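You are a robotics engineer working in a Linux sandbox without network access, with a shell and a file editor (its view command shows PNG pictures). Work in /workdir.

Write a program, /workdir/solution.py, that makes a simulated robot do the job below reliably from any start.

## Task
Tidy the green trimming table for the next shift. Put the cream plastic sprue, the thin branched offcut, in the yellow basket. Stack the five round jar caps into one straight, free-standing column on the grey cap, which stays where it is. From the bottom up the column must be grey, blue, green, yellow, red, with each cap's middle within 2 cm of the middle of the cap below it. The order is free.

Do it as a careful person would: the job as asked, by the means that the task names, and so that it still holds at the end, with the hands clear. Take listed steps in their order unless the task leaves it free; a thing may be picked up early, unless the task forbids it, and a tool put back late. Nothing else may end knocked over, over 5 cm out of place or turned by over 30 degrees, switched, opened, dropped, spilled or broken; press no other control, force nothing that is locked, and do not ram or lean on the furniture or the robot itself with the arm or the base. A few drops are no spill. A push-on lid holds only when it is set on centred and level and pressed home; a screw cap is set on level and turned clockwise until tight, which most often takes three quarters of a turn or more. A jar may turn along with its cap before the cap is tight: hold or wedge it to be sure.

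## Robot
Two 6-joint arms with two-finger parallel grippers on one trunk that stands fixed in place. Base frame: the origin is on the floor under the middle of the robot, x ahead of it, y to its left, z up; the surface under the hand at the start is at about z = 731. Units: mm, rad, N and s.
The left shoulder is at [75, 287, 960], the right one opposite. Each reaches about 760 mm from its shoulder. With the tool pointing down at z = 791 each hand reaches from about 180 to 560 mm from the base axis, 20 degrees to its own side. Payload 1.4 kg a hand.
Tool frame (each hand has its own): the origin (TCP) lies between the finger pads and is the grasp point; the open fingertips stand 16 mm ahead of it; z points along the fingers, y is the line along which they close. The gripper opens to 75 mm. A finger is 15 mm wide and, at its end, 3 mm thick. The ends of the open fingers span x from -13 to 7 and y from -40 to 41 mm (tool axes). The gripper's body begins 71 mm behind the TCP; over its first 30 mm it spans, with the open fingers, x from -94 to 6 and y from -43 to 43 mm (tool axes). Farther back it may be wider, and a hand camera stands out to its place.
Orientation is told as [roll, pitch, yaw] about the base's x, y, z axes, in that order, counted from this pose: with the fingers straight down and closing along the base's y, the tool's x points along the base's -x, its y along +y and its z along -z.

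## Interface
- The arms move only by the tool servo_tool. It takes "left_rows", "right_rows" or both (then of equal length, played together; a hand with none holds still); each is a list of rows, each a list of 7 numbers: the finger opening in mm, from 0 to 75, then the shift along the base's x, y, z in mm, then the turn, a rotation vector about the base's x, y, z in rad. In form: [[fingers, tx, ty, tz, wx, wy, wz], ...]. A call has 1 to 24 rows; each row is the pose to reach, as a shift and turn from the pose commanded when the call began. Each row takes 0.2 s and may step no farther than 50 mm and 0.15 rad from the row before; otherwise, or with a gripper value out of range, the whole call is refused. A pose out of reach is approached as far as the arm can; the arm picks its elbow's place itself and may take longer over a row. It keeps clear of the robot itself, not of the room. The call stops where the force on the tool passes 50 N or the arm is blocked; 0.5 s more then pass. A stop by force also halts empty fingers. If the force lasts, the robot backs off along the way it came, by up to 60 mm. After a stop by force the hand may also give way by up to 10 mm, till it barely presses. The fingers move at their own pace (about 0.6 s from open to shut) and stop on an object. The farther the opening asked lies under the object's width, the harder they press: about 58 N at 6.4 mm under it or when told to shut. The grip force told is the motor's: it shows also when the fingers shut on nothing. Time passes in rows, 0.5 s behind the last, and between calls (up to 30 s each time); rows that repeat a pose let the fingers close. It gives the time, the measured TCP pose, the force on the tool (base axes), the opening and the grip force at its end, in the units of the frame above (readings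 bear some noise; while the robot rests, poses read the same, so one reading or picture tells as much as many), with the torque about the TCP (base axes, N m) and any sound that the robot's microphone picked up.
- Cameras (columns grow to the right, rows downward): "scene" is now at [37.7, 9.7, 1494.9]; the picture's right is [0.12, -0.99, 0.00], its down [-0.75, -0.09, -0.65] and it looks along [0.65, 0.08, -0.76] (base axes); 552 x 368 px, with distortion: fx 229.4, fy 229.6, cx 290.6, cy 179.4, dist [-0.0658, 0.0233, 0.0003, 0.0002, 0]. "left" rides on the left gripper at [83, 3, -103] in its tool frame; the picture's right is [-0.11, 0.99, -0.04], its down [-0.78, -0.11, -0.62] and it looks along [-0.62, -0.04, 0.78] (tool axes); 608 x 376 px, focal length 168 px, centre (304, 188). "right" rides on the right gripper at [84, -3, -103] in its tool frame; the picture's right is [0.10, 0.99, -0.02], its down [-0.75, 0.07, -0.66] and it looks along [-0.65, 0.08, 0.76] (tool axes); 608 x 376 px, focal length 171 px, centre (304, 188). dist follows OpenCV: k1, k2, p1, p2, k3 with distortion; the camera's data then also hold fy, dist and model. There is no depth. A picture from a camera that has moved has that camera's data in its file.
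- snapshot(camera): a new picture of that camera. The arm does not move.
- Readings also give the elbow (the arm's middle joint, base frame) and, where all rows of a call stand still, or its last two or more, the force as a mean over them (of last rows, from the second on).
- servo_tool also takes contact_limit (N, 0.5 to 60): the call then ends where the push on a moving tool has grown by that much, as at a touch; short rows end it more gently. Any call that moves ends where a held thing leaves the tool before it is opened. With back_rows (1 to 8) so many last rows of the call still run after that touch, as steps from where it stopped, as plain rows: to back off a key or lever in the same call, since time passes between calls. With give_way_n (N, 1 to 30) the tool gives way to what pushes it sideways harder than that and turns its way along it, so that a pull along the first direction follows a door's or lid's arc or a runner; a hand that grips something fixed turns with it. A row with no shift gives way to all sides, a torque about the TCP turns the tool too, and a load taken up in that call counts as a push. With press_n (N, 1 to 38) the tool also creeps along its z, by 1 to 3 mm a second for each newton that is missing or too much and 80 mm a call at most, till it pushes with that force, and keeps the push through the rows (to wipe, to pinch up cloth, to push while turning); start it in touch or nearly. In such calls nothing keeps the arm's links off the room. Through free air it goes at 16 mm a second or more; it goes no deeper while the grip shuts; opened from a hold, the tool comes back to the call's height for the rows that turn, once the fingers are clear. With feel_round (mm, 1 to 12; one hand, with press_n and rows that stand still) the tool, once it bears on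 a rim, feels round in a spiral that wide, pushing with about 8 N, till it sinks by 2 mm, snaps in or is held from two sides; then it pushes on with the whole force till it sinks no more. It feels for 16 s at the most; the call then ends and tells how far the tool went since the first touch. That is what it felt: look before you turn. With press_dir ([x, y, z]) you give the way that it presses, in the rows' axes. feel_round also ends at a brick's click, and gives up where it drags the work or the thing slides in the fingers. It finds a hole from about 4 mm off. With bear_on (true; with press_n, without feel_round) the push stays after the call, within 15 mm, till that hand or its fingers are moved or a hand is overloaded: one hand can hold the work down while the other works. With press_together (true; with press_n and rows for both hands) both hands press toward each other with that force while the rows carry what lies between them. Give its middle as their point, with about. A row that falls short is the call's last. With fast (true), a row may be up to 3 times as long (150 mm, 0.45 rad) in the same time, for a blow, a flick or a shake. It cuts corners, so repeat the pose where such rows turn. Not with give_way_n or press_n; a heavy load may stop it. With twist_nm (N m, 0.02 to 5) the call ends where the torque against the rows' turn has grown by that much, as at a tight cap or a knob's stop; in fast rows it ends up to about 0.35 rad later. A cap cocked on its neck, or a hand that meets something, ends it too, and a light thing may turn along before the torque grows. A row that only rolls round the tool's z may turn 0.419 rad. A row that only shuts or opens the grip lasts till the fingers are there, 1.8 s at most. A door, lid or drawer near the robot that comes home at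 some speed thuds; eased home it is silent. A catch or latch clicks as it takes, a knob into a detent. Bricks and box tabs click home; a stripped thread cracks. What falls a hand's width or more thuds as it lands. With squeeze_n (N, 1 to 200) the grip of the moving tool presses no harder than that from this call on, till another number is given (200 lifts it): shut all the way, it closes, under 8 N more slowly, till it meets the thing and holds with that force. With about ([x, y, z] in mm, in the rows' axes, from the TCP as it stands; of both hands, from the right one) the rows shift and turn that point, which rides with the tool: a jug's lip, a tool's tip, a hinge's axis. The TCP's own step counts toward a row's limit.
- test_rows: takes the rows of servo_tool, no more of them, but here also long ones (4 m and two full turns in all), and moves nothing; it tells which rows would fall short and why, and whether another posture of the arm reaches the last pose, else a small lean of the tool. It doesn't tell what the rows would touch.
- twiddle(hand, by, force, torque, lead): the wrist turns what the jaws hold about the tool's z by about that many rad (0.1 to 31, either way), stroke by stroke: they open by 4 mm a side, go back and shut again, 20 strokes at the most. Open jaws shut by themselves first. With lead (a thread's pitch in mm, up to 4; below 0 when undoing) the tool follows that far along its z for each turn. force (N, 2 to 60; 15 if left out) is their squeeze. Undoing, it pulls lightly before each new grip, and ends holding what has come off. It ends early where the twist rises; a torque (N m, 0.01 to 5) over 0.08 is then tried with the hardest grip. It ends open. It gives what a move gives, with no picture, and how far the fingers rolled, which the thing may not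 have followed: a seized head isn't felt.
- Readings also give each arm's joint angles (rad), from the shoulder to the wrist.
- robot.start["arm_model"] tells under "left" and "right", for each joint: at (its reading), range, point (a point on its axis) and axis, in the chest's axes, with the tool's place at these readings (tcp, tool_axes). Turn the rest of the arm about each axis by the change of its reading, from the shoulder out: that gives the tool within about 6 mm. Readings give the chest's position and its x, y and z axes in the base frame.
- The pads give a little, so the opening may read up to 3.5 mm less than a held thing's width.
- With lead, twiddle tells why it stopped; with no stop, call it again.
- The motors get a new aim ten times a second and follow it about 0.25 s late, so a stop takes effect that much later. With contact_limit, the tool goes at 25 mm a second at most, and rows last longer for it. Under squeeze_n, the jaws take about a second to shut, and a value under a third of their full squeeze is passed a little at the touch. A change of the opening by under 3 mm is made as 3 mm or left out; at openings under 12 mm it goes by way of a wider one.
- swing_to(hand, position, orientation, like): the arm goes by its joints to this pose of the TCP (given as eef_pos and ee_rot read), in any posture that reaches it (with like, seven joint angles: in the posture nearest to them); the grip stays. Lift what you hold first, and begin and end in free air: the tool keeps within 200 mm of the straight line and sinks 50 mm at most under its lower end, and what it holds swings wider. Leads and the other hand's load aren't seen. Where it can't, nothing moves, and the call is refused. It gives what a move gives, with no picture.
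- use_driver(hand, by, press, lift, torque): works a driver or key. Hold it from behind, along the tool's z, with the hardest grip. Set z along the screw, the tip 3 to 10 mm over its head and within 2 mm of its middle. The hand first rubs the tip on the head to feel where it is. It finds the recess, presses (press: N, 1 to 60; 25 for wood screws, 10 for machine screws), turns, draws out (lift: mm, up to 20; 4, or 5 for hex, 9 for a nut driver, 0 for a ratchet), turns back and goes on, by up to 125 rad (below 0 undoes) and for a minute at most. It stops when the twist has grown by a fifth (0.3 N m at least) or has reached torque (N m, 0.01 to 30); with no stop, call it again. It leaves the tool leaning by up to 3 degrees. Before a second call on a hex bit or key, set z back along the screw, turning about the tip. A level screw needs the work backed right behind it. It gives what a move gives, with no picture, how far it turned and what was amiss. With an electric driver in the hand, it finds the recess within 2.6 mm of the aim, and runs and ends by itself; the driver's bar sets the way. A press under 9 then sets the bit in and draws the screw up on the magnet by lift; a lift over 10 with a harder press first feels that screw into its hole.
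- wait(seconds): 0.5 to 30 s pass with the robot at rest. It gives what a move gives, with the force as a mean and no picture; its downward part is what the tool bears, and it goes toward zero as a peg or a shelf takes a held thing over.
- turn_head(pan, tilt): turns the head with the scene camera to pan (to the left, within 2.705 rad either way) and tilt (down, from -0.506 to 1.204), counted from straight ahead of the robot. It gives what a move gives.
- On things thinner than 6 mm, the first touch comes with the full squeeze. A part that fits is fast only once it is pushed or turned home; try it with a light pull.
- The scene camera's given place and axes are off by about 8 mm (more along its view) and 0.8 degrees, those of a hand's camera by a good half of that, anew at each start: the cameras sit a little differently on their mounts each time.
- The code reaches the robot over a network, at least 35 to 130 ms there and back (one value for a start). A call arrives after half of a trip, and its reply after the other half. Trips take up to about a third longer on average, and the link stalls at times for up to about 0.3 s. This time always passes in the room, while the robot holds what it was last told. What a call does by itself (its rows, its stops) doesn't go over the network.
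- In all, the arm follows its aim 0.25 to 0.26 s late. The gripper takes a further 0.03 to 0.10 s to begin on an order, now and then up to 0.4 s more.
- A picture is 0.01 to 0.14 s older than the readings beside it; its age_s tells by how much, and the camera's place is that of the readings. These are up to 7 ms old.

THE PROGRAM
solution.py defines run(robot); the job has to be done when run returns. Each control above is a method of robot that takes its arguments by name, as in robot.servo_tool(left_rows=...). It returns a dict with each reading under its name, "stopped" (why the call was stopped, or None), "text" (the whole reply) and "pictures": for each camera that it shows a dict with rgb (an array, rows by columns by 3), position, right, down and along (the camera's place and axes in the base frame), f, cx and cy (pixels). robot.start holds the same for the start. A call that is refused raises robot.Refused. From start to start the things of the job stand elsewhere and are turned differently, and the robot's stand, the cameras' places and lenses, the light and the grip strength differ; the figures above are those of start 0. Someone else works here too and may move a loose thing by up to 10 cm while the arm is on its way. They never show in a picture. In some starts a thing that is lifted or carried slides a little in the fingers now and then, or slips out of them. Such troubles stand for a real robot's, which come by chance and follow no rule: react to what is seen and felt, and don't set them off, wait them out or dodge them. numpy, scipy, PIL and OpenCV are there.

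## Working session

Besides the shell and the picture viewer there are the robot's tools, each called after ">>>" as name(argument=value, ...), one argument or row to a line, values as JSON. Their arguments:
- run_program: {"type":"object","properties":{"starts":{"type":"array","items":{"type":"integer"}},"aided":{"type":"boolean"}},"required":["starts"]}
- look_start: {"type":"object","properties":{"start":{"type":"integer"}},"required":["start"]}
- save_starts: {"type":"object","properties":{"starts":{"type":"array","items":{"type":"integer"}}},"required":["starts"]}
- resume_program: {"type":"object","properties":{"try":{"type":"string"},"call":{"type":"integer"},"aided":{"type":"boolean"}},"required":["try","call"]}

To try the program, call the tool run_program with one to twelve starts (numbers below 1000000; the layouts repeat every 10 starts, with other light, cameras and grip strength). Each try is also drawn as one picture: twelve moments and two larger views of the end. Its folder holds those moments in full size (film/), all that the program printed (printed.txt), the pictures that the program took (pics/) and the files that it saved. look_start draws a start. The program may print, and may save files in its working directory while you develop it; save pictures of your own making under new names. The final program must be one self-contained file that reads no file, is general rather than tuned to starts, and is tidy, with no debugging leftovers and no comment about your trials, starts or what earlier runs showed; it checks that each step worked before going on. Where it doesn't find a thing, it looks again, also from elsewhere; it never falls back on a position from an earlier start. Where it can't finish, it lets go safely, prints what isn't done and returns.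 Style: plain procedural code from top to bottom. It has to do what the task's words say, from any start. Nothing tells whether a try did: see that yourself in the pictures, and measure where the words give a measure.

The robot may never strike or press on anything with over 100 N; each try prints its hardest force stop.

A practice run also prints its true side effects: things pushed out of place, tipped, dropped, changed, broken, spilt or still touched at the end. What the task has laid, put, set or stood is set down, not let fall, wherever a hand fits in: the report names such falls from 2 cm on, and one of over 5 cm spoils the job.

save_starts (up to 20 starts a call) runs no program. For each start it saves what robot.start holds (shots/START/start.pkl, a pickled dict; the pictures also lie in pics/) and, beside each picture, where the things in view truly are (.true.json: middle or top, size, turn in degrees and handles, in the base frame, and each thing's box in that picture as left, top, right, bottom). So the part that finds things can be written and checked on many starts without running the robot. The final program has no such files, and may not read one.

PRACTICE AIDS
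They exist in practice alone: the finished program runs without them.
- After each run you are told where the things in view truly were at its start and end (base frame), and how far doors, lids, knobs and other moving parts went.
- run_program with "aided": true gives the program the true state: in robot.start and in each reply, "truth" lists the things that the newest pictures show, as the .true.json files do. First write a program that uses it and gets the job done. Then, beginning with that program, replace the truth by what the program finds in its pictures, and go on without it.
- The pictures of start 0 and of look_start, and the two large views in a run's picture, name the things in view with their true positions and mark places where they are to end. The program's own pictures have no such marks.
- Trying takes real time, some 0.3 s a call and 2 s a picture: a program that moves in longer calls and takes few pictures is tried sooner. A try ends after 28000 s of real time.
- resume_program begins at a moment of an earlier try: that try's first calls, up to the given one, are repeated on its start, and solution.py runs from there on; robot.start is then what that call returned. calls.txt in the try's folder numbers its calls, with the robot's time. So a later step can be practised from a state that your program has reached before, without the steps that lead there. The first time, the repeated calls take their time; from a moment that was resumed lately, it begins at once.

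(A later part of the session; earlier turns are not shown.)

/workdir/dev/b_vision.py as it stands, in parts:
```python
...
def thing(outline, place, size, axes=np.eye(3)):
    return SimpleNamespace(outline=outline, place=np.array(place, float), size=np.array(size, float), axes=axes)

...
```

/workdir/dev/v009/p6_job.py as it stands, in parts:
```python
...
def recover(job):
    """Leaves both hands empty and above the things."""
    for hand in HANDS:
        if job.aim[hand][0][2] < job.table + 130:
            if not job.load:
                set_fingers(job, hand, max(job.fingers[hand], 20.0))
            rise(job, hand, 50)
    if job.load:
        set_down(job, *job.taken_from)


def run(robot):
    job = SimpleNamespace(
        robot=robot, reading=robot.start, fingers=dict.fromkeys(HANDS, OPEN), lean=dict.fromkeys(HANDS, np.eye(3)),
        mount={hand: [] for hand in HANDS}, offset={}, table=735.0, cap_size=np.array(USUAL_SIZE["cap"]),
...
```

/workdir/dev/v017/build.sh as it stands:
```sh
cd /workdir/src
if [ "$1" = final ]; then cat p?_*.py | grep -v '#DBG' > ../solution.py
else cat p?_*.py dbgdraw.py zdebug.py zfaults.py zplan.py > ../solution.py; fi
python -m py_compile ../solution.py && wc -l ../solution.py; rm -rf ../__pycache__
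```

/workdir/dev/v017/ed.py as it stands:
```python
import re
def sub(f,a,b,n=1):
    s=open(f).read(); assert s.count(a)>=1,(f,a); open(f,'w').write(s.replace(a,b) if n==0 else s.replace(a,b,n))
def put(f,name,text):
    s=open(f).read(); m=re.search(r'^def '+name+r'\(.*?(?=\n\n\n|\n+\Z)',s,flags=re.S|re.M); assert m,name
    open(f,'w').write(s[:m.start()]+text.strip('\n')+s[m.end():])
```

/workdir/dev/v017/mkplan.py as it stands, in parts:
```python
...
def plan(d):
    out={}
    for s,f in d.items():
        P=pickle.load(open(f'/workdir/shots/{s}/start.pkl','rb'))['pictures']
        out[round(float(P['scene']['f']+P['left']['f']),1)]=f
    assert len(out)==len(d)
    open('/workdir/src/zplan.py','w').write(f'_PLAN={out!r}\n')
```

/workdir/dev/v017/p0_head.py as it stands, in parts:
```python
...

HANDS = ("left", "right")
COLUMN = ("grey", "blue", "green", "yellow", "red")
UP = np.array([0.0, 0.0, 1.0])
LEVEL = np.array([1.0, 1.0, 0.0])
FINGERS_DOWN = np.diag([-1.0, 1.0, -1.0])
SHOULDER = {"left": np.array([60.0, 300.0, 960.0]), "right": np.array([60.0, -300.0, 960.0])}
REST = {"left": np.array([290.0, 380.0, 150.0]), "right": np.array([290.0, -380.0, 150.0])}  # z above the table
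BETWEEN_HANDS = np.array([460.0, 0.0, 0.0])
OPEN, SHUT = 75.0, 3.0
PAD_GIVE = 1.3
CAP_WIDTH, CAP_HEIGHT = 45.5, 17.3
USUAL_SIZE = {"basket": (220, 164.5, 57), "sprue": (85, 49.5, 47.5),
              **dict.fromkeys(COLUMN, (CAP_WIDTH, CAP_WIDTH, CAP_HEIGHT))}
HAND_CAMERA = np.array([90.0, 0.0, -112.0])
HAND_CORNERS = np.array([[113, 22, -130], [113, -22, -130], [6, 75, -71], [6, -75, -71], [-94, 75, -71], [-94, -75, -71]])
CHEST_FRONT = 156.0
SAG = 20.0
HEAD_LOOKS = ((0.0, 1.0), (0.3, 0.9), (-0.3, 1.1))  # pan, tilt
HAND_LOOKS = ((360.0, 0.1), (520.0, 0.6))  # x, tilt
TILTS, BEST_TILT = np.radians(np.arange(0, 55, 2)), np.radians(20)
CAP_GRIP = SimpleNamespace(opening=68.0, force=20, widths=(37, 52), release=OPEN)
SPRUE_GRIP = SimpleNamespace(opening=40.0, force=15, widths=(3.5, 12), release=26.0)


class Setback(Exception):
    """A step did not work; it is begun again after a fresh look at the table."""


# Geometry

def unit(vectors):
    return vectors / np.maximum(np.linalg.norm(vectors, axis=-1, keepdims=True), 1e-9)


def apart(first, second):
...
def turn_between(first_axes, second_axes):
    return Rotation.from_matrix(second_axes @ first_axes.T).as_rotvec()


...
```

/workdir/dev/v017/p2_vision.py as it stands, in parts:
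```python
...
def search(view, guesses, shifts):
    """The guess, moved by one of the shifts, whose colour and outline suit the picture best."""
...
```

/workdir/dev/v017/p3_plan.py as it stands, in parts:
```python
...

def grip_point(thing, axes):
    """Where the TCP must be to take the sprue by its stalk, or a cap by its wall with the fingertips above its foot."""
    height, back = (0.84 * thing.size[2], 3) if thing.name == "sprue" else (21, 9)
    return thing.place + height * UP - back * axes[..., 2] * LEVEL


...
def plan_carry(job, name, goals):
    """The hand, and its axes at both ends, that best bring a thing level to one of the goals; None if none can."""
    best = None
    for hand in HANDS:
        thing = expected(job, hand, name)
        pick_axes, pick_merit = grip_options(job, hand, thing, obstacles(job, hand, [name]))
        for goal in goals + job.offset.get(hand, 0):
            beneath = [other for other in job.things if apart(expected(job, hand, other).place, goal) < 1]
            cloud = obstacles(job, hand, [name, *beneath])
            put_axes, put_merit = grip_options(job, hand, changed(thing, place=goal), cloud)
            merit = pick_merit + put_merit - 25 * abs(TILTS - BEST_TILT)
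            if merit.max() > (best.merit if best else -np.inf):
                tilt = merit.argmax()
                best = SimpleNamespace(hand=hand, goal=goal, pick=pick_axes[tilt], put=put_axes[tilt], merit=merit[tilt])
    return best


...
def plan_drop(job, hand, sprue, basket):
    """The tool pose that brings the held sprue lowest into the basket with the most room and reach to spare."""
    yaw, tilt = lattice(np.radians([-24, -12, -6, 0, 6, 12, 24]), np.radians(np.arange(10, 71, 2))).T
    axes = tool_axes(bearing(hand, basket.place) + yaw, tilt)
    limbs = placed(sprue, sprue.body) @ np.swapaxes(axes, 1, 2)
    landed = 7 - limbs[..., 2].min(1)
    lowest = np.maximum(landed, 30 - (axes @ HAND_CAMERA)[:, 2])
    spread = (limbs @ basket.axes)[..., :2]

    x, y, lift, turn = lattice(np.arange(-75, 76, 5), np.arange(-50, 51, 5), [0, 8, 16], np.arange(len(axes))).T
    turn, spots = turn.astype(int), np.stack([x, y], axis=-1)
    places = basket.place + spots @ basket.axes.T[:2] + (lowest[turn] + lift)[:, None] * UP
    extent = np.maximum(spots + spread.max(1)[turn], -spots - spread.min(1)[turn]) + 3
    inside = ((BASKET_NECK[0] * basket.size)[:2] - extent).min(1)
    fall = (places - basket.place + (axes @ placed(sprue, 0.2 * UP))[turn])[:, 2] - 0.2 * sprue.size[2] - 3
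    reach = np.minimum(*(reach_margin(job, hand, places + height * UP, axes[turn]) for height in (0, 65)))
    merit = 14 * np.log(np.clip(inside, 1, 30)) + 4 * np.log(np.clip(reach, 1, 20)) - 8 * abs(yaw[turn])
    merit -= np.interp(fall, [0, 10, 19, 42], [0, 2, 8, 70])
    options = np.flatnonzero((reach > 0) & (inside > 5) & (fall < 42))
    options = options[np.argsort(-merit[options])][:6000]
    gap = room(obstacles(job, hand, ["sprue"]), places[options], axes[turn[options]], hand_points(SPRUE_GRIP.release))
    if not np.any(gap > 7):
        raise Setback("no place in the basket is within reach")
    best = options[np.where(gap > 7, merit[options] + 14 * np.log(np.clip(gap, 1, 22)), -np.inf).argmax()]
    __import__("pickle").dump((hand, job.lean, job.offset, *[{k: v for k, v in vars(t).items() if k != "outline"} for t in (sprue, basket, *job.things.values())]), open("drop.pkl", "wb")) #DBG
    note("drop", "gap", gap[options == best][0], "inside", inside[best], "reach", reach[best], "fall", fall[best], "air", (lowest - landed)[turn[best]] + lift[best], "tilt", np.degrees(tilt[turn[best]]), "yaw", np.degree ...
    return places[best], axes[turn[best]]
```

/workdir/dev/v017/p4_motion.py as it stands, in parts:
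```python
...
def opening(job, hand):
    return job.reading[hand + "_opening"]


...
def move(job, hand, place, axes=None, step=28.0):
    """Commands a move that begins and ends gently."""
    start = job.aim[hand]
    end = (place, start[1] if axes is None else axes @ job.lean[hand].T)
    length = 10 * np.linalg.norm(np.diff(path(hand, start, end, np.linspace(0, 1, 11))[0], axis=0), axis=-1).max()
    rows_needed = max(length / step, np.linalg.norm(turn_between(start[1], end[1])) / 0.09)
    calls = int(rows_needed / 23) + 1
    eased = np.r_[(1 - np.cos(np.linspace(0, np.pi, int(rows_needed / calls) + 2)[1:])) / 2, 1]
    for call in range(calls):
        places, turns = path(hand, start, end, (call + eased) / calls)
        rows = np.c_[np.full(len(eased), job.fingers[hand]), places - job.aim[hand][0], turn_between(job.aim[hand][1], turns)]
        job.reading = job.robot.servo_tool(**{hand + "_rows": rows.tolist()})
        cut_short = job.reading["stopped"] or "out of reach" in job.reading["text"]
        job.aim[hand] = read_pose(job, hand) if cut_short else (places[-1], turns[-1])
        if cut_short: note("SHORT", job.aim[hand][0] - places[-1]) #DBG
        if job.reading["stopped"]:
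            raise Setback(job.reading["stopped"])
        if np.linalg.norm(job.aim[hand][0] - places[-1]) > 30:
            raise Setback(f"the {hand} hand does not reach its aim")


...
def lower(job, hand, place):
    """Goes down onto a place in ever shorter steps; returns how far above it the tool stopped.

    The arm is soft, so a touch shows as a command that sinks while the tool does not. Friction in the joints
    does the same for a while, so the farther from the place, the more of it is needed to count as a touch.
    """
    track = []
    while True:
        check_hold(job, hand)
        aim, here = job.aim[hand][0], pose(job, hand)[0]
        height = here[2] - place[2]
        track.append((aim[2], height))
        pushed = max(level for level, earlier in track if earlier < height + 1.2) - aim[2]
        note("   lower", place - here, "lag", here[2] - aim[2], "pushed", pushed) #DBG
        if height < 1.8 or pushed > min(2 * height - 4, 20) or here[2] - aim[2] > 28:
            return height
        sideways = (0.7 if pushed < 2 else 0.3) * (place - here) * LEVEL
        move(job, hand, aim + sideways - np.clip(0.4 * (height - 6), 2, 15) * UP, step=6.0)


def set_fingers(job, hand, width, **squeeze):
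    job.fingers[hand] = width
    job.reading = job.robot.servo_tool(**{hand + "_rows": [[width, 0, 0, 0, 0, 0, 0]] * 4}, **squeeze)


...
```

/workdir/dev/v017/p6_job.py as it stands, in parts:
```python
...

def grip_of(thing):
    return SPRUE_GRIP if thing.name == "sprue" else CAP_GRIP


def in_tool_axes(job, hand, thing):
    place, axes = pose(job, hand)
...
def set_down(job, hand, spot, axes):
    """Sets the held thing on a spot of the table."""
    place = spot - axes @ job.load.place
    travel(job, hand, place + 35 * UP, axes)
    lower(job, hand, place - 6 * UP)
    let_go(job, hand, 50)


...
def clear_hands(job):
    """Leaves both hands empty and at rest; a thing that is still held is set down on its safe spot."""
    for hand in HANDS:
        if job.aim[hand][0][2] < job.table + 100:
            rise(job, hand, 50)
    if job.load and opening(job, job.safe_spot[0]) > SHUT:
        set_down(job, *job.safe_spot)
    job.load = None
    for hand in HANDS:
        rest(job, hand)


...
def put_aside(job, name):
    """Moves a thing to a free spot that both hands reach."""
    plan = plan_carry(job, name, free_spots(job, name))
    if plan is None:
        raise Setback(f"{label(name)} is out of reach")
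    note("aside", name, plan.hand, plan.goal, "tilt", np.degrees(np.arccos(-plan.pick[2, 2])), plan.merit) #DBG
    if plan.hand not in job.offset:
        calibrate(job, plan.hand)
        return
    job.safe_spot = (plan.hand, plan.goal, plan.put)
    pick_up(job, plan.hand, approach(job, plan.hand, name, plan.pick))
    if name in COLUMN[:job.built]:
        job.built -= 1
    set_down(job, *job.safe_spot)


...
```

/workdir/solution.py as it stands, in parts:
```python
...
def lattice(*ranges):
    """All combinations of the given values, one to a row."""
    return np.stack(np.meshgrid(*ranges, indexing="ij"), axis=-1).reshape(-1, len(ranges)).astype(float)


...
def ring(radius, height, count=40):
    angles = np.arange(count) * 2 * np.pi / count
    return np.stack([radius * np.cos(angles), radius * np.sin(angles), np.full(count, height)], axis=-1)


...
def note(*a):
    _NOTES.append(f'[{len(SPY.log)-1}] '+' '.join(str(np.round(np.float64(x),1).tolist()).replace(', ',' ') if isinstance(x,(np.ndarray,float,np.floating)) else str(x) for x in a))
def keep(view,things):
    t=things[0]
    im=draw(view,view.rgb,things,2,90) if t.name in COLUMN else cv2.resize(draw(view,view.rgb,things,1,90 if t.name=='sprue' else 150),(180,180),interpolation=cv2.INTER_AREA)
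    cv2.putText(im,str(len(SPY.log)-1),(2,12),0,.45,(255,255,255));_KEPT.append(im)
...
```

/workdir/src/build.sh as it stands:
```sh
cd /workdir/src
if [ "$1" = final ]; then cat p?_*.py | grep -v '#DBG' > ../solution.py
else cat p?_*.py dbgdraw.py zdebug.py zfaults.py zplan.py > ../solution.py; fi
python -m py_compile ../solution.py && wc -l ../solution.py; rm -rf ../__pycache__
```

```bash
cd /workdir/src && python - <<'E'
from ed import *
import re
s=open('p0_head.py').read()
a,b=s.index('HANDS = ('),s.index('class Setback')
s=s[:a]+'''UP = np.array([0.0, 0.0, 1.0])
LEVEL = np.array([1.0, 1.0, 0.0])

# The robot
HANDS = ("left", "right")
SHOULDER = {"left": np.array([60.0, 300.0, 960.0]), "right": np.array([60.0, -300.0, 960.0])}
CHEST_FRONT = 156.0
FINGERS_DOWN = np.diag([-1.0, 1.0, -1.0])
HAND_CAMERA = np.array([90.0, 0.0, -112.0])
HAND_CORNERS = np.array([[113, 22, -130], [113, -22, -130],
                         [6, 75, -71], [6, -75, -71], [-94, 75, -71], [-94, -75, -71]])
OPEN, SHUT = 75.0, 3.0
PAD_GIVE = 1.3  # how much less than a held cap's width the opening reads
SAG = 20.0  # how far below its command the tool may hang

# The things
COLUMN = ("grey", "blue", "green", "yellow", "red")
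CAP_WIDTH, CAP_HEIGHT = 45.5, 17.3
USUAL_SIZE = {"basket": (220, 164.5, 57), "sprue": (85, 49.5, 47.5),
              **dict.fromkeys(COLUMN, (CAP_WIDTH, CAP_WIDTH, CAP_HEIGHT))}

# The way of working
REST = {"left": np.array([290.0, 380.0, 150.0]), "right": np.array([290.0, -380.0, 150.0])}  # z above the table
BETWEEN_HANDS = np.array([460.0, 0.0, 0.0])
HEAD_LOOKS = ((0.0, 1.0), (0.3, 0.9), (-0.3, 1.1))  # pan, tilt
HAND_LOOKS = ((360.0, 0.1), (520.0, 0.6))  # x, tilt
TILTS, BEST_TILT = np.radians(np.arange(0, 55, 2)), np.radians(20)
CAP_GRIP = SimpleNamespace(opening=68.0, force=20, widths=(37, 52), release=OPEN)
SPRUE_GRIP = SimpleNamespace(opening=40.0, force=15, widths=(3.5, 12), release=26.0)


'''+s[b:]
open('p0_head.py','w').write(s)
sub('p3_plan.py','np.interp(fall, [0, 10, 19, 42], [0, 2, 8, 70])','np.interp(fall, [0, 10, 19, 23, 35, 46], [0, 2, 8, 18, 28, 50])')
sub('p3_plan.py','(inside > 5) & (fall < 42)','(inside > 3) & (fall < 46)')
sub('p4_motion.py','''    while True:
        check_hold''','''    for _ in range(30):
        check_hold''')
sub('p4_motion.py','''            return height
        sideways''','''            break
        sideways''')
sub('p4_motion.py','''2, 15) * UP, step=6.0)
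''','''2, 15) * UP, step=6.0)
    return height
''')
sub('p4_motion.py','''        rows = np.c_[np.full(len(eased), job.fingers[hand]), places - job.aim[hand][0], turn_between(job.aim[hand][1], turns)]
''','''        fingers = np.full(len(eased), job.fingers[hand])
        rows = np.c_[fingers, places - job.aim[hand][0], turn_between(job.aim[hand][1], turns)]
''')
sub('p6_job.py','''    if job.load and opening(job, job.safe_spot[0]) > SHUT:
        set_down(job, *job.safe_spot)
    job.load = None
''','''    if job.load:
        hand, spot, axes = job.safe_spot
        set_fingers(job, hand, 0.0)
        if opening(job, hand) > SHUT:
            set_down(job, hand, spot, axes)
        job.load = None
''')
# grip_of belongs with the planning that first uses it
t='''def grip_of(thing):
    return SPRUE_GRIP if thing.name == "sprue" else CAP_GRIP


'''
sub('p6_job.py',t,'');sub('p3_plan.py','def grip_point(',t+'def grip_point(')
E
sh build.sh final; awk 'length>120 {print FNR": "length": "$0}' ../solution.py; grep -n -B3 "^# [A-Z]" ../solution.py | sed -n 14,70p | cut -c1-60; python -m pyflakes ../solution.py; python -m pycodestyle --max-line-length=120 ../solution.py | head
```

```text
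947 ../solution.py
149: 123:         outline, body = convex_outline, np.concatenate([ring(r, h, 19) for r, h in lattice([0.15, 0.45], [0.1, 0.5, 0.9])])
462: 121:                 best = SimpleNamespace(hand=hand, goal=goal, pick=pick_axes[tilt], put=put_axes[tilt], merit=merit[tilt])
37:# The way of working
--
48-    """A step did not work; it is begun again after a fre
49-
50-
51:# Geometry
--
88-    return np.linspace(starts, ends, count).reshape(-1, 3
89-
90-
91:# Shapes: a thing has a place (the middle of its foot), a
--
151-                           place=np.array(place, float),
152-
153-
154:# Vision
--
348-    return (found.place - tcp) @ axes if found.quality >
349-
350-
351:# Reach and room
--
500-    return places[best], axes[turn[best]]
501-
502-
503:# Motion
--
602-        travel(job, hand, place, tool_axes(bearing(hand,
603-
604-
605:# Looking
--
715-    job.offset[hand] = cap.place - after.place
716-
717-
718:# Handling
--
825-        rest(job, hand)
826-
827-
828:# The job
python3.13: No module named pyflakes
python3.13: No module named pycodestyle
```

```bash
cd /workdir/src && python - <<'E'
from ed import *
sub('p1_shapes.py','''        outline, body = convex_outline, np.concatenate([ring(r, h, 19) for r, h in lattice([0.15, 0.45], [0.1, 0.5, 0.9])])
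''','''        rings = [ring(radius, height, 19) for radius, height in lattice([0.15, 0.45], [0.1, 0.5, 0.9])]
        outline, body = convex_outline, np.concatenate(rings)
''')
sub('p3_plan.py','''    best = None
    for hand''','''    best, best_merit = None, -np.inf
    for hand''')
sub('p3_plan.py','''            if merit.max() > (best.merit if best else -np.inf):
                tilt = merit.argmax()
                best = SimpleNamespace(hand=hand, goal=goal, pick=pick_axes[tilt], put=put_axes[tilt], merit=merit[tilt])
''','''            if merit.max() > best_merit:
                tilt, best_merit = merit.argmax(), merit.max()
                best = SimpleNamespace(hand=hand, goal=goal, pick=pick_axes[tilt], put=put_axes[tilt])
''')
sub('p6_job.py',', plan.merit) #DBG',') #DBG',0)
E
sh build.sh final; python - <<'E'
import ast,collections,builtins
src=open('/workdir/solution.py').read();T=ast.parse(src)
loads=collections.Counter(n.id for n in ast.walk(T) if isinstance(n,ast.Name) and isinstance(n.ctx,ast.Load))
top=set()
for n in T.body:
    if isinstance(n,(ast.FunctionDef,ast.ClassDef)): top.add(n.name)
    elif isinstance(n,ast.Assign): top|={x.id for t in n.targets for x in ast.walk(t) if isinstance(x,ast.Name)}
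    elif isinstance(n,(ast.Import,ast.ImportFrom)): top|={a.asname or a.name for a in n.names}
print('unused',[t for t in top if not loads[t]])
for f in T.body:
    if isinstance(f,ast.FunctionDef):
        st={n.id for n in ast.walk(f) if isinstance(n,ast.Name) and isinstance(n.ctx,ast.Store)}|{n.arg for n in ast.walk(f) if isinstance(n,ast.arg)}|{n.name for n in ast.walk(f) if isinstance(n,(ast.FunctionDef,ast.ExceptHandler)) and n is not f}
        ld={n.id for n in ast.walk(f) if isinstance(n,ast.Name) and isinstance(n.ctx,ast.Load)}
        r=({x for x in st-ld if x and x[0]!='_'},ld-st-top-set(dir(builtins)),st&top)
        if any(r): print(f.name,r)
print([w for w in ('DBG','truth','note(','keep(','open(','pickle') if w in src])
E
```

```text
948 ../solution.py
unused ['run']
sprue_outline (set(), set(), {'sight'})
mount_error (set(), set(), {'sight'})
[]
```

```bash
cd /workdir/src && python - <<'E'
import re
for f,name in (('p1_shapes.py','sprue_outline'),('p2_vision.py','mount_error')):
    s=open(f).read(); m=re.search(r'^def '+name+r'\(.*?(?=\n\n\n|\n+\Z)',s,flags=re.S|re.M)
    open(f,'w').write(s[:m.start()]+re.sub(r'\bsight\b','rays' if name=='sprue_outline' else 'ray',m.group(0))+s[m.end():])
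E
sh build.sh final; grep -n "\brays\?\b" ../solution.py; ls /workdir/runs/017_start100
```

```text
948 ../solution.py
124:    rays = limbs.mean(1) - view.eye
125:    radius = np.maximum(SPRUE_RADII * sprue.size[0], 1.5 * np.linalg.norm(rays[1]) / view.focal[0])
126:    aside = (radius * unit(np.cross(limbs[:, 1] - limbs[:, 0], rays)) @ sprue.axes / sprue.size)[:, None]
345:    fingers, ray = new_thing("fingers", tcp, (1, 1, 1), axes), unit(tcp - view.eye)
346:    guesses = [changed(fingers, place=tcp + depth * ray) for depth in range(-12, 13, 3)]
calls.txt
film
film.png
pics
printed.txt
solution.py
```

>>> run_program(
  starts=[1110,2221,3332,4443,5554,6665,7776,8887,9998,10109,11212,12318],
)

```text
start 1110: the program ran to its end; ended at 373 s after 240 calls; force stops 0; side effects: none; picture: runs/019_start1110/film.png
truly, at the start (base frame, mm): sprue middle [558.0, -78.0, 754.0], turned 54.0 degrees; runner basket middle [734.0, 93.0, 760.0], turned -153.0 degrees; jar closure middle [644.0, 265.0, 739.0], turned -88.0 degrees; jar closure middle [485.0, 84.0, 739.0], turned 20.0 degrees; jar closure middle [404.0, -54.0, 739.0], turned 145.0 degrees; jar closure middle [294.0, -106.0, 739.0], turned 61.0 degrees; jar closure middle [408.0, -180.0, 739.0], turned -119.0 degrees; work sheet clipboard middle [685.0, -388.0, 1031.0], turned -134.0 degrees
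truly, at the end (base frame, mm): sprue middle [704.0, 77.0, 756.0], turned 83.0 degrees; runner basket middle [734.0, 93.0, 760.0], turned -153.0 degrees; jar closure middle [483.0, 86.0, 757.0], turned -83.0 degrees; jar closure middle [485.0, 84.0, 739.0], turned 20.0 degrees; jar closure middle [481.0, 85.0, 774.0], turned 165.0 degrees; jar closure middle [479.0, 86.0, 791.0], turned 94.0 degrees; jar closure middle [476.0, 84.0, 809.0], turned -95.0 degrees; table two lamp switch middle [392.0, -631.0, 790.0], turned to 0.0 degrees (shut 0.0, open 90.0); first piece clipboard middle [509.0, -571.0, 1031.0], turned -134.0 degrees; work sheet clipboard middle [685.0, -388.0, 1031.0], turned -134.0 degrees
truly, parts that move: table two lamp switch turns from 0 (shut) to 90 (open) degrees: 0 at the start, 0 to 0 on the way, 0 at the end
Looking again: the left hand does not see the blue cap where it was

start 2221: the program ran to its end; ended at 365 s after 225 calls; force stops 0; side effects: none; picture: runs/019_start2221/film.png
truly, at the start (base frame, mm): sprue middle [523.0, -43.0, 745.0], turned 58.0 degrees; runner basket middle [749.0, 110.0, 749.0], turned 110.0 degrees; jar closure middle [533.0, 204.0, 729.0], turned 27.0 degrees; jar closure middle [539.0, 65.0, 729.0], turned -7.0 degrees; jar closure middle [419.0, -35.0, 729.0], turned 4.0 degrees; jar closure middle [358.0, -92.0, 729.0], turned -110.0 degrees; jar closure middle [343.0, -207.0, 729.0], turned -59.0 degrees; work sheet clipboard middle [666.0, -370.0, 1018.0], turned -133.0 degrees; first piece clipboard middle [495.0, -555.0, 1018.0], turned -133.0 degrees
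truly, at the end (base frame, mm): sprue middle [736.0, 130.0, 748.0], turned 88.0 degrees; runner basket middle [749.0, 110.0, 749.0], turned 110.0 degrees; jar closure middle [538.0, 65.0, 746.0], turned 11.0 degrees; jar closure middle [539.0, 65.0, 729.0], turned -7.0 degrees; jar closure middle [539.0, 67.0, 763.0], turned 20.0 degrees; jar closure middle [540.0, 68.0, 780.0], turned -83.0 degrees; jar closure middle [539.0, 70.0, 798.0], turned -24.0 degrees; table two lamp switch middle [379.0, -618.0, 779.0], turned to 0.0 degrees (shut 0.0, open 90.0); first piece clipboard middle [495.0, -555.0, 1018.0], turned -133.0 degrees; work sheet clipboard middle [666.0, -370.0, 1018.0], turned -133.0 degrees
truly, parts that move: table two lamp switch turns from 0 (shut) to 90 (open) degrees: 0 at the start, 0 to 0 on the way, 0 at the end

start 3332: the program ran to its end; ended at 322 s after 226 calls; force stops 0; side effects: none; picture: runs/019_start3332/film.png
truly, at the start (base frame, mm): sprue middle [579.0, -69.0, 794.0], turned -68.0 degrees; runner basket middle [791.0, 105.0, 797.0], turned 40.0 degrees; jar closure middle [584.0, 273.0, 779.0], turned -165.0 degrees; jar closure middle [508.0, 114.0, 779.0], turned 110.0 degrees; jar closure middle [453.0, 185.0, 779.0], turned -64.0 degrees; jar closure middle [267.0, -41.0, 779.0], turned -37.0 degrees; jar closure middle [417.0, -70.0, 779.0], turned 158.0 degrees
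truly, at the end (base frame, mm): sprue middle [754.0, 83.0, 797.0], turned -39.0 degrees; runner basket middle [790.0, 105.0, 797.0], turned 40.0 degrees; jar closure middle [505.0, 115.0, 797.0], turned 173.0 degrees; jar closure middle [508.0, 114.0, 779.0], turned 110.0 degrees; jar closure middle [503.0, 116.0, 815.0], turned -70.0 degrees; jar closure middle [501.0, 117.0, 833.0], turned 9.0 degrees; jar closure middle [498.0, 120.0, 851.0], turned 176.0 degrees; table two lamp switch middle [420.0, -571.0, 832.0], turned to 0.0 degrees (shut 0.0, open 90.0); first piece clipboard middle [529.0, -503.0, 1082.0], turned -131.0 degrees; work sheet clipboard middle [690.0, -315.0, 1082.0], turned -131.0 degrees
truly, parts that move: table two lamp switch turns from 0 (shut) to 90 (open) degrees: 0 at the start, 0 to 0 on the way, 0 at the end

start 4443: the program ran to its end; ended at 363 s after 242 calls; force stops 0; side effects: none; picture: runs/019_start4443/film.png
truly, at the start (base frame, mm): sprue middle [474.0, -55.0, 744.0], turned 61.0 degrees; runner basket middle [695.0, -11.0, 751.0], turned -33.0 degrees; jar closure middle [542.0, 157.0, 731.0], turned 76.0 degrees; jar closure middle [487.0, 96.0, 731.0], turned 72.0 degrees; jar closure middle [358.0, -21.0, 731.0], turned 161.0 degrees; jar closure middle [346.0, -95.0, 731.0], turned -21.0 degrees; jar closure middle [441.0, -209.0, 731.0], turned -49.0 degrees
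truly, at the end (base frame, mm): sprue middle [645.0, 9.0, 747.0], turned 55.0 degrees; runner basket middle [695.0, -11.0, 751.0], turned -33.0 degrees; jar closure middle [488.0, 95.0, 748.0], turned 66.0 degrees; jar closure middle [487.0, 96.0, 731.0], turned 72.0 degrees; jar closure middle [488.0, 96.0, 765.0], turned -178.0 degrees; jar closure middle [488.0, 97.0, 782.0], turned 11.0 degrees; jar closure middle [489.0, 99.0, 799.0], turned -21.0 degrees; table two lamp switch middle [441.0, -647.0, 781.0], turned to 0.0 degrees (shut 0.0, open 90.0); first piece clipboard middle [550.0, -577.0, 1018.0], turned -129.0 degrees; work sheet clipboard middle [707.0, -382.0, 1018.0], turned -129.0 degrees
truly, parts that move: table two lamp switch turns from 0 (shut) to 90 (open) degrees: 0 at the start, 0 to 0 on the way, 0 at the end
Looking again: the left hand does not see the yellow cap where it was

start 5554: the program ran to its end; ended at 380 s after 235 calls; force stops 0; side effects: none; picture: runs/019_start5554/film.png
truly, at the start (base frame, mm): sprue middle [483.0, -199.0, 756.0], turned -84.0 degrees; runner basket middle [775.0, 137.0, 761.0], turned 20.0 degrees; jar closure middle [484.0, 189.0, 742.0], turned -70.0 degrees; jar closure middle [585.0, 91.0, 742.0], turned 147.0 degrees; jar closure middle [474.0, 40.0, 742.0], turned -143.0 degrees; jar closure middle [334.0, -23.0, 742.0], turned 116.0 degrees; jar closure middle [376.0, -99.0, 742.0], turned 53.0 degrees; table two lamp switch middle [426.0, -613.0, 792.0], turned to 0.0 degrees (shut 0.0, open 90.0); first piece clipboard middle [538.0, -546.0, 1030.0], turned -131.0 degrees
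truly, at the end (base frame, mm): sprue middle [752.0, 134.0, 759.0], turned -46.0 degrees; runner basket middle [775.0, 137.0, 761.0], turned 20.0 degrees; jar closure middle [584.0, 92.0, 759.0], turned -76.0 degrees; jar closure middle [586.0, 90.0, 742.0], turned 148.0 degrees; jar closure middle [582.0, 93.0, 776.0], turned -133.0 degrees; jar closure middle [581.0, 93.0, 793.0], turned 142.0 degrees; jar closure middle [580.0, 94.0, 810.0], turned 84.0 degrees; table two lamp switch middle [426.0, -613.0, 792.0], turned to 0.0 degrees (shut 0.0, open 90.0); first piece clipboard middle [538.0, -546.0, 1030.0], turned -131.0 degrees; work sheet clipboard middle [702.0, -355.0, 1030.0], turned -131.0 degrees
truly, parts that move: table two lamp switch turns from 0 (shut) to 90 (open) degrees: 0 at the start, 0 to 0 on the way, 0 at the end
Looking again: the left hand does not see the red cap where it was

start 6665: the program ran to its end; ended at 357 s after 232 calls; force stops 0; side effects: none; picture: runs/019_start6665/film.png
truly, at the start (base frame, mm): sprue middle [486.0, 7.0, 734.0], turned -91.0 degrees; runner basket middle [522.0, 247.0, 740.0], turned 45.0 degrees; jar closure middle [270.0, 1.0, 720.0], turned -175.0 degrees; jar closure middle [306.0, 86.0, 720.0], turned -26.0 degrees; jar closure middle [363.0, -24.0, 720.0], turned 37.0 degrees; jar closure middle [404.0, -253.0, 720.0], turned 112.0 degrees; jar closure middle [305.0, -122.0, 720.0], turned 2.0 degrees
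truly, at the end (base frame, mm): sprue middle [501.0, 227.0, 737.0], turned -62.0 degrees; runner basket middle [522.0, 247.0, 740.0], turned 45.0 degrees; jar closure middle [306.0, 86.0, 737.0], turned 177.0 degrees; jar closure middle [306.0, 86.0, 720.0], turned -26.0 degrees; jar closure middle [304.0, 87.0, 754.0], turned 48.0 degrees; jar closure middle [305.0, 90.0, 771.0], turned 162.0 degrees; jar closure middle [302.0, 95.0, 788.0], turned 9.0 degrees

start 7776: the program ran to its end; ended at 363 s after 236 calls; force stops 0; side effects: none; picture: runs/019_start7776/film.png
truly, at the start (base frame, mm): sprue middle [458.0, -98.0, 765.0], turned -100.0 degrees; runner basket middle [731.0, 45.0, 772.0], turned -71.0 degrees; jar closure middle [583.0, 153.0, 751.0], turned -32.0 degrees; jar closure middle [470.0, 116.0, 751.0], turned -144.0 degrees; jar closure middle [413.0, 28.0, 751.0], turned -145.0 degrees; jar closure middle [347.0, -66.0, 751.0], turned -62.0 degrees; jar closure middle [437.0, -224.0, 751.0], turned -178.0 degrees; first piece clipboard middle [522.0, -569.0, 1049.0], turned -132.0 degrees; table two lamp switch middle [408.0, -633.0, 803.0], turned to -0.0 degrees (shut 0.0, open 90.0); work sheet clipboard middle [691.0, -385.0, 1049.0], turned -132.0 degrees
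truly, at the end (base frame, mm): sprue middle [704.0, 79.0, 768.0], turned -76.0 degrees; runner basket middle [731.0, 45.0, 772.0], turned -71.0 degrees; jar closure middle [468.0, 118.0, 768.0], turned -41.0 degrees; jar closure middle [470.0, 116.0, 751.0], turned -144.0 degrees; jar closure middle [468.0, 119.0, 786.0], turned -132.0 degrees; jar closure middle [467.0, 120.0, 804.0], turned -35.0 degrees; jar closure middle [464.0, 118.0, 822.0], turned -144.0 degrees; table two lamp switch middle [408.0, -633.0, 803.0], turned to -0.0 degrees (shut 0.0, open 90.0); first piece clipboard middle [522.0, -569.0, 1049.0], turned -132.0 degrees; work sheet clipboard middle [691.0, -385.0, 1049.0], turned -132.0 degrees
truly, parts that move: table two lamp switch turns from 0 (shut) to 90 (open) degrees: -0 at the start, -0 to -0 on the way, -0 at the end

start 8887: the program ran to its end; ended at 359 s after 238 calls; force stops 0; side effects: none; picture: runs/019_start8887/film.png
truly, at the start (base frame, mm): sprue middle [478.0, -283.0, 754.0], turned 125.0 degrees; runner basket middle [717.0, -58.0, 758.0], turned -134.0 degrees; jar closure middle [570.0, 99.0, 740.0], turned -160.0 degrees; jar closure middle [458.0, -2.0, 740.0], turned 90.0 degrees; jar closure middle [408.0, -84.0, 740.0], turned 169.0 degrees; jar closure middle [296.0, -233.0, 740.0], turned -37.0 degrees; jar closure middle [442.0, -193.0, 740.0], turned 172.0 degrees; work sheet clipboard middle [599.0, -493.0, 1030.0], turned -141.0 degrees; first piece clipboard middle [410.0, -648.0, 1031.0], turned -141.0 degrees
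truly, at the end (base frame, mm): sprue middle [696.0, -78.0, 757.0], turned 140.0 degrees; runner basket middle [717.0, -58.0, 758.0], turned -134.0 degrees; jar closure middle [459.0, -3.0, 757.0], turned -176.0 degrees; jar closure middle [459.0, -2.0, 740.0], turned 90.0 degrees; jar closure middle [457.0, -2.0, 774.0], turned 180.0 degrees; jar closure middle [457.0, -1.0, 792.0], turned -5.0 degrees; jar closure middle [458.0, -2.0, 809.0], turned -167.0 degrees; first piece clipboard middle [410.0, -648.0, 1031.0], turned -141.0 degrees; table two lamp switch middle [291.0, -693.0, 791.0], turned to 0.0 degrees (shut 0.0, open 90.0); work sheet clipboard middle [599.0, -493.0, 1030.0], turned -141.0 degrees
truly, parts that move: table two lamp switch turns from 0 (shut) to 90 (open) degrees: 0 at the start, 0 to 0 on the way, 0 at the end

start 9998: the program ran to its end; ended at 366 s after 234 calls; force stops 0; side effects: none; picture: runs/019_start9998/film.png
truly, at the start (base frame, mm): sprue middle [564.0, -86.0, 726.0], turned 150.0 degrees; runner basket middle [692.0, 63.0, 731.0], turned 156.0 degrees; jar closure middle [501.0, 178.0, 711.0], turned 76.0 degrees; jar closure middle [478.0, 30.0, 711.0], turned -39.0 degrees; jar closure middle [364.0, 59.0, 711.0], turned 46.0 degrees; jar closure middle [315.0, -15.0, 711.0], turned 103.0 degrees; jar closure middle [408.0, -189.0, 711.0], turned -108.0 degrees; work sheet clipboard middle [648.0, -347.0, 989.0], turned -129.0 degrees
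truly, at the end (base frame, mm): sprue middle [678.0, 78.0, 729.0], turned 168.0 degrees; runner basket middle [692.0, 63.0, 731.0], turned 156.0 degrees; jar closure middle [477.0, 29.0, 727.0], turned 58.0 degrees; jar closure middle [478.0, 29.0, 711.0], turned -39.0 degrees; jar closure middle [476.0, 29.0, 744.0], turned 51.0 degrees; jar closure middle [475.0, 28.0, 760.0], turned 121.0 degrees; jar closure middle [474.0, 27.0, 777.0], turned -87.0 degrees; table two lamp switch middle [387.0, -601.0, 760.0], turned to 0.0 degrees (shut 0.0, open 90.0); first piece clipboard middle [494.0, -534.0, 989.0], turned -129.0 degrees; work sheet clipboard middle [648.0, -347.0, 989.0], turned -129.0 degrees
truly, parts that move: table two lamp switch turns from 0 (shut) to 90 (open) degrees: 0 at the start, 0 to 0 on the way, 0 at the end

start 10109: the program ran to its end; ended at 363 s after 245 calls; force stops 0; side effects: none; picture: runs/019_start10109/film.png
truly, at the start (base frame, mm): sprue middle [583.0, -203.0, 753.0], turned 16.0 degrees; runner basket middle [709.0, -16.0, 760.0], turned 105.0 degrees; jar closure middle [565.0, 119.0, 740.0], turned 112.0 degrees; jar closure middle [422.0, 42.0, 740.0], turned 64.0 degrees; jar closure middle [422.0, -152.0, 740.0], turned 124.0 degrees; jar closure middle [402.0, -45.0, 740.0], turned 56.0 degrees; jar closure middle [266.0, -198.0, 740.0], turned 168.0 degrees; work sheet clipboard middle [584.0, -482.0, 1031.0], turned -142.0 degrees; first piece clipboard middle [385.0, -639.0, 1031.0], turned -142.0 degrees
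truly, at the end (base frame, mm): sprue middle [725.0, -36.0, 756.0], turned 29.0 degrees; runner basket middle [709.0, -16.0, 760.0], turned 105.0 degrees; jar closure middle [420.0, 45.0, 757.0], turned 97.0 degrees; jar closure middle [422.0, 42.0, 739.0], turned 64.0 degrees; jar closure middle [419.0, 44.0, 774.0], turned 145.0 degrees; jar closure middle [418.0, 44.0, 791.0], turned 63.0 degrees; jar closure middle [415.0, 48.0, 809.0], turned -161.0 degrees; first piece clipboard middle [385.0, -639.0, 1031.0], turned -142.0 degrees; table two lamp switch middle [260.0, -682.0, 791.0], turned to 0.0 degrees (shut 0.0, open 90.0); work sheet clipboard middle [584.0, -482.0, 1031.0], turned -142.0 degrees
truly, parts that move: table two lamp switch turns from 0 (shut) to 90 (open) degrees: 0 at the start, 0 to 0 on the way, 0 at the end

start 11212: the program ran to its end; ended at 328 s after 225 calls; force stops 0; side effects: none; picture: runs/019_start11212/film.png
truly, at the start (base frame, mm): sprue middle [579.0, -69.0, 794.0], turned -68.0 degrees; runner basket middle [791.0, 105.0, 797.0], turned 40.0 degrees; jar closure middle [584.0, 273.0, 779.0], turned -165.0 degrees; jar closure middle [508.0, 114.0, 779.0], turned 110.0 degrees; jar closure middle [453.0, 185.0, 779.0], turned -64.0 degrees; jar closure middle [267.0, -41.0, 779.0], turned -37.0 degrees; jar closure middle [417.0, -70.0, 779.0], turned 158.0 degrees
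truly, at the end (base frame, mm): sprue middle [755.0, 78.0, 797.0], turned -49.0 degrees; runner basket middle [791.0, 105.0, 797.0], turned 40.0 degrees; jar closure middle [506.0, 114.0, 797.0], turned 175.0 degrees; jar closure middle [508.0, 114.0, 779.0], turned 110.0 degrees; jar closure middle [504.0, 115.0, 815.0], turned -68.0 degrees; jar closure middle [502.0, 115.0, 833.0], turned 10.0 degrees; jar closure middle [500.0, 117.0, 851.0], turned 178.0 degrees; first piece clipboard middle [529.0, -503.0, 1082.0], turned -131.0 degrees; work sheet clipboard middle [690.0, -315.0, 1082.0], turned -131.0 degrees
truly, parts that move: table two lamp switch turns from 0 (shut) to 90 (open) degrees: 0 at the start, 0 to 0 on the way, 0 at the end

start 12318: the program ran to its end; ended at 361 s after 238 calls; force stops 0; side effects: none; picture: runs/019_start12318/film.png
truly, at the start (base frame, mm): sprue middle [564.0, -86.0, 726.0], turned 150.0 degrees; runner basket middle [692.0, 63.0, 731.0], turned 156.0 degrees; jar closure middle [501.0, 178.0, 711.0], turned 76.0 degrees; jar closure middle [478.0, 30.0, 711.0], turned -39.0 degrees; jar closure middle [364.0, 59.0, 711.0], turned 46.0 degrees; jar closure middle [315.0, -15.0, 711.0], turned 103.0 degrees; jar closure middle [408.0, -189.0, 711.0], turned -108.0 degrees; work sheet clipboard middle [648.0, -347.0, 989.0], turned -129.0 degrees; first piece clipboard middle [494.0, -534.0, 989.0], turned -129.0 degrees
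truly, at the end (base frame, mm): sprue middle [675.0, 65.0, 729.0], turned 166.0 degrees; runner basket middle [692.0, 63.0, 731.0], turned 156.0 degrees; jar closure middle [478.0, 29.0, 727.0], turned 59.0 degrees; jar closure middle [478.0, 29.0, 711.0], turned -39.0 degrees; jar closure middle [478.0, 29.0, 744.0], turned 51.0 degrees; jar closure middle [479.0, 27.0, 760.0], turned 120.0 degrees; jar closure middle [479.0, 26.0, 777.0], turned -87.0 degrees; table two lamp switch middle [387.0, -601.0, 760.0], turned to 0.0 degrees (shut 0.0, open 90.0); first piece clipboard middle [494.0, -534.0, 989.0], turned -129.0 degrees; work sheet clipboard middle [648.0, -347.0, 989.0], turned -129.0 degrees
truly, parts that move: table two lamp switch turns from 0 (shut) to 90 (open) degrees: 0 at the start, 0 to 0 on the way, 0 at the end
```

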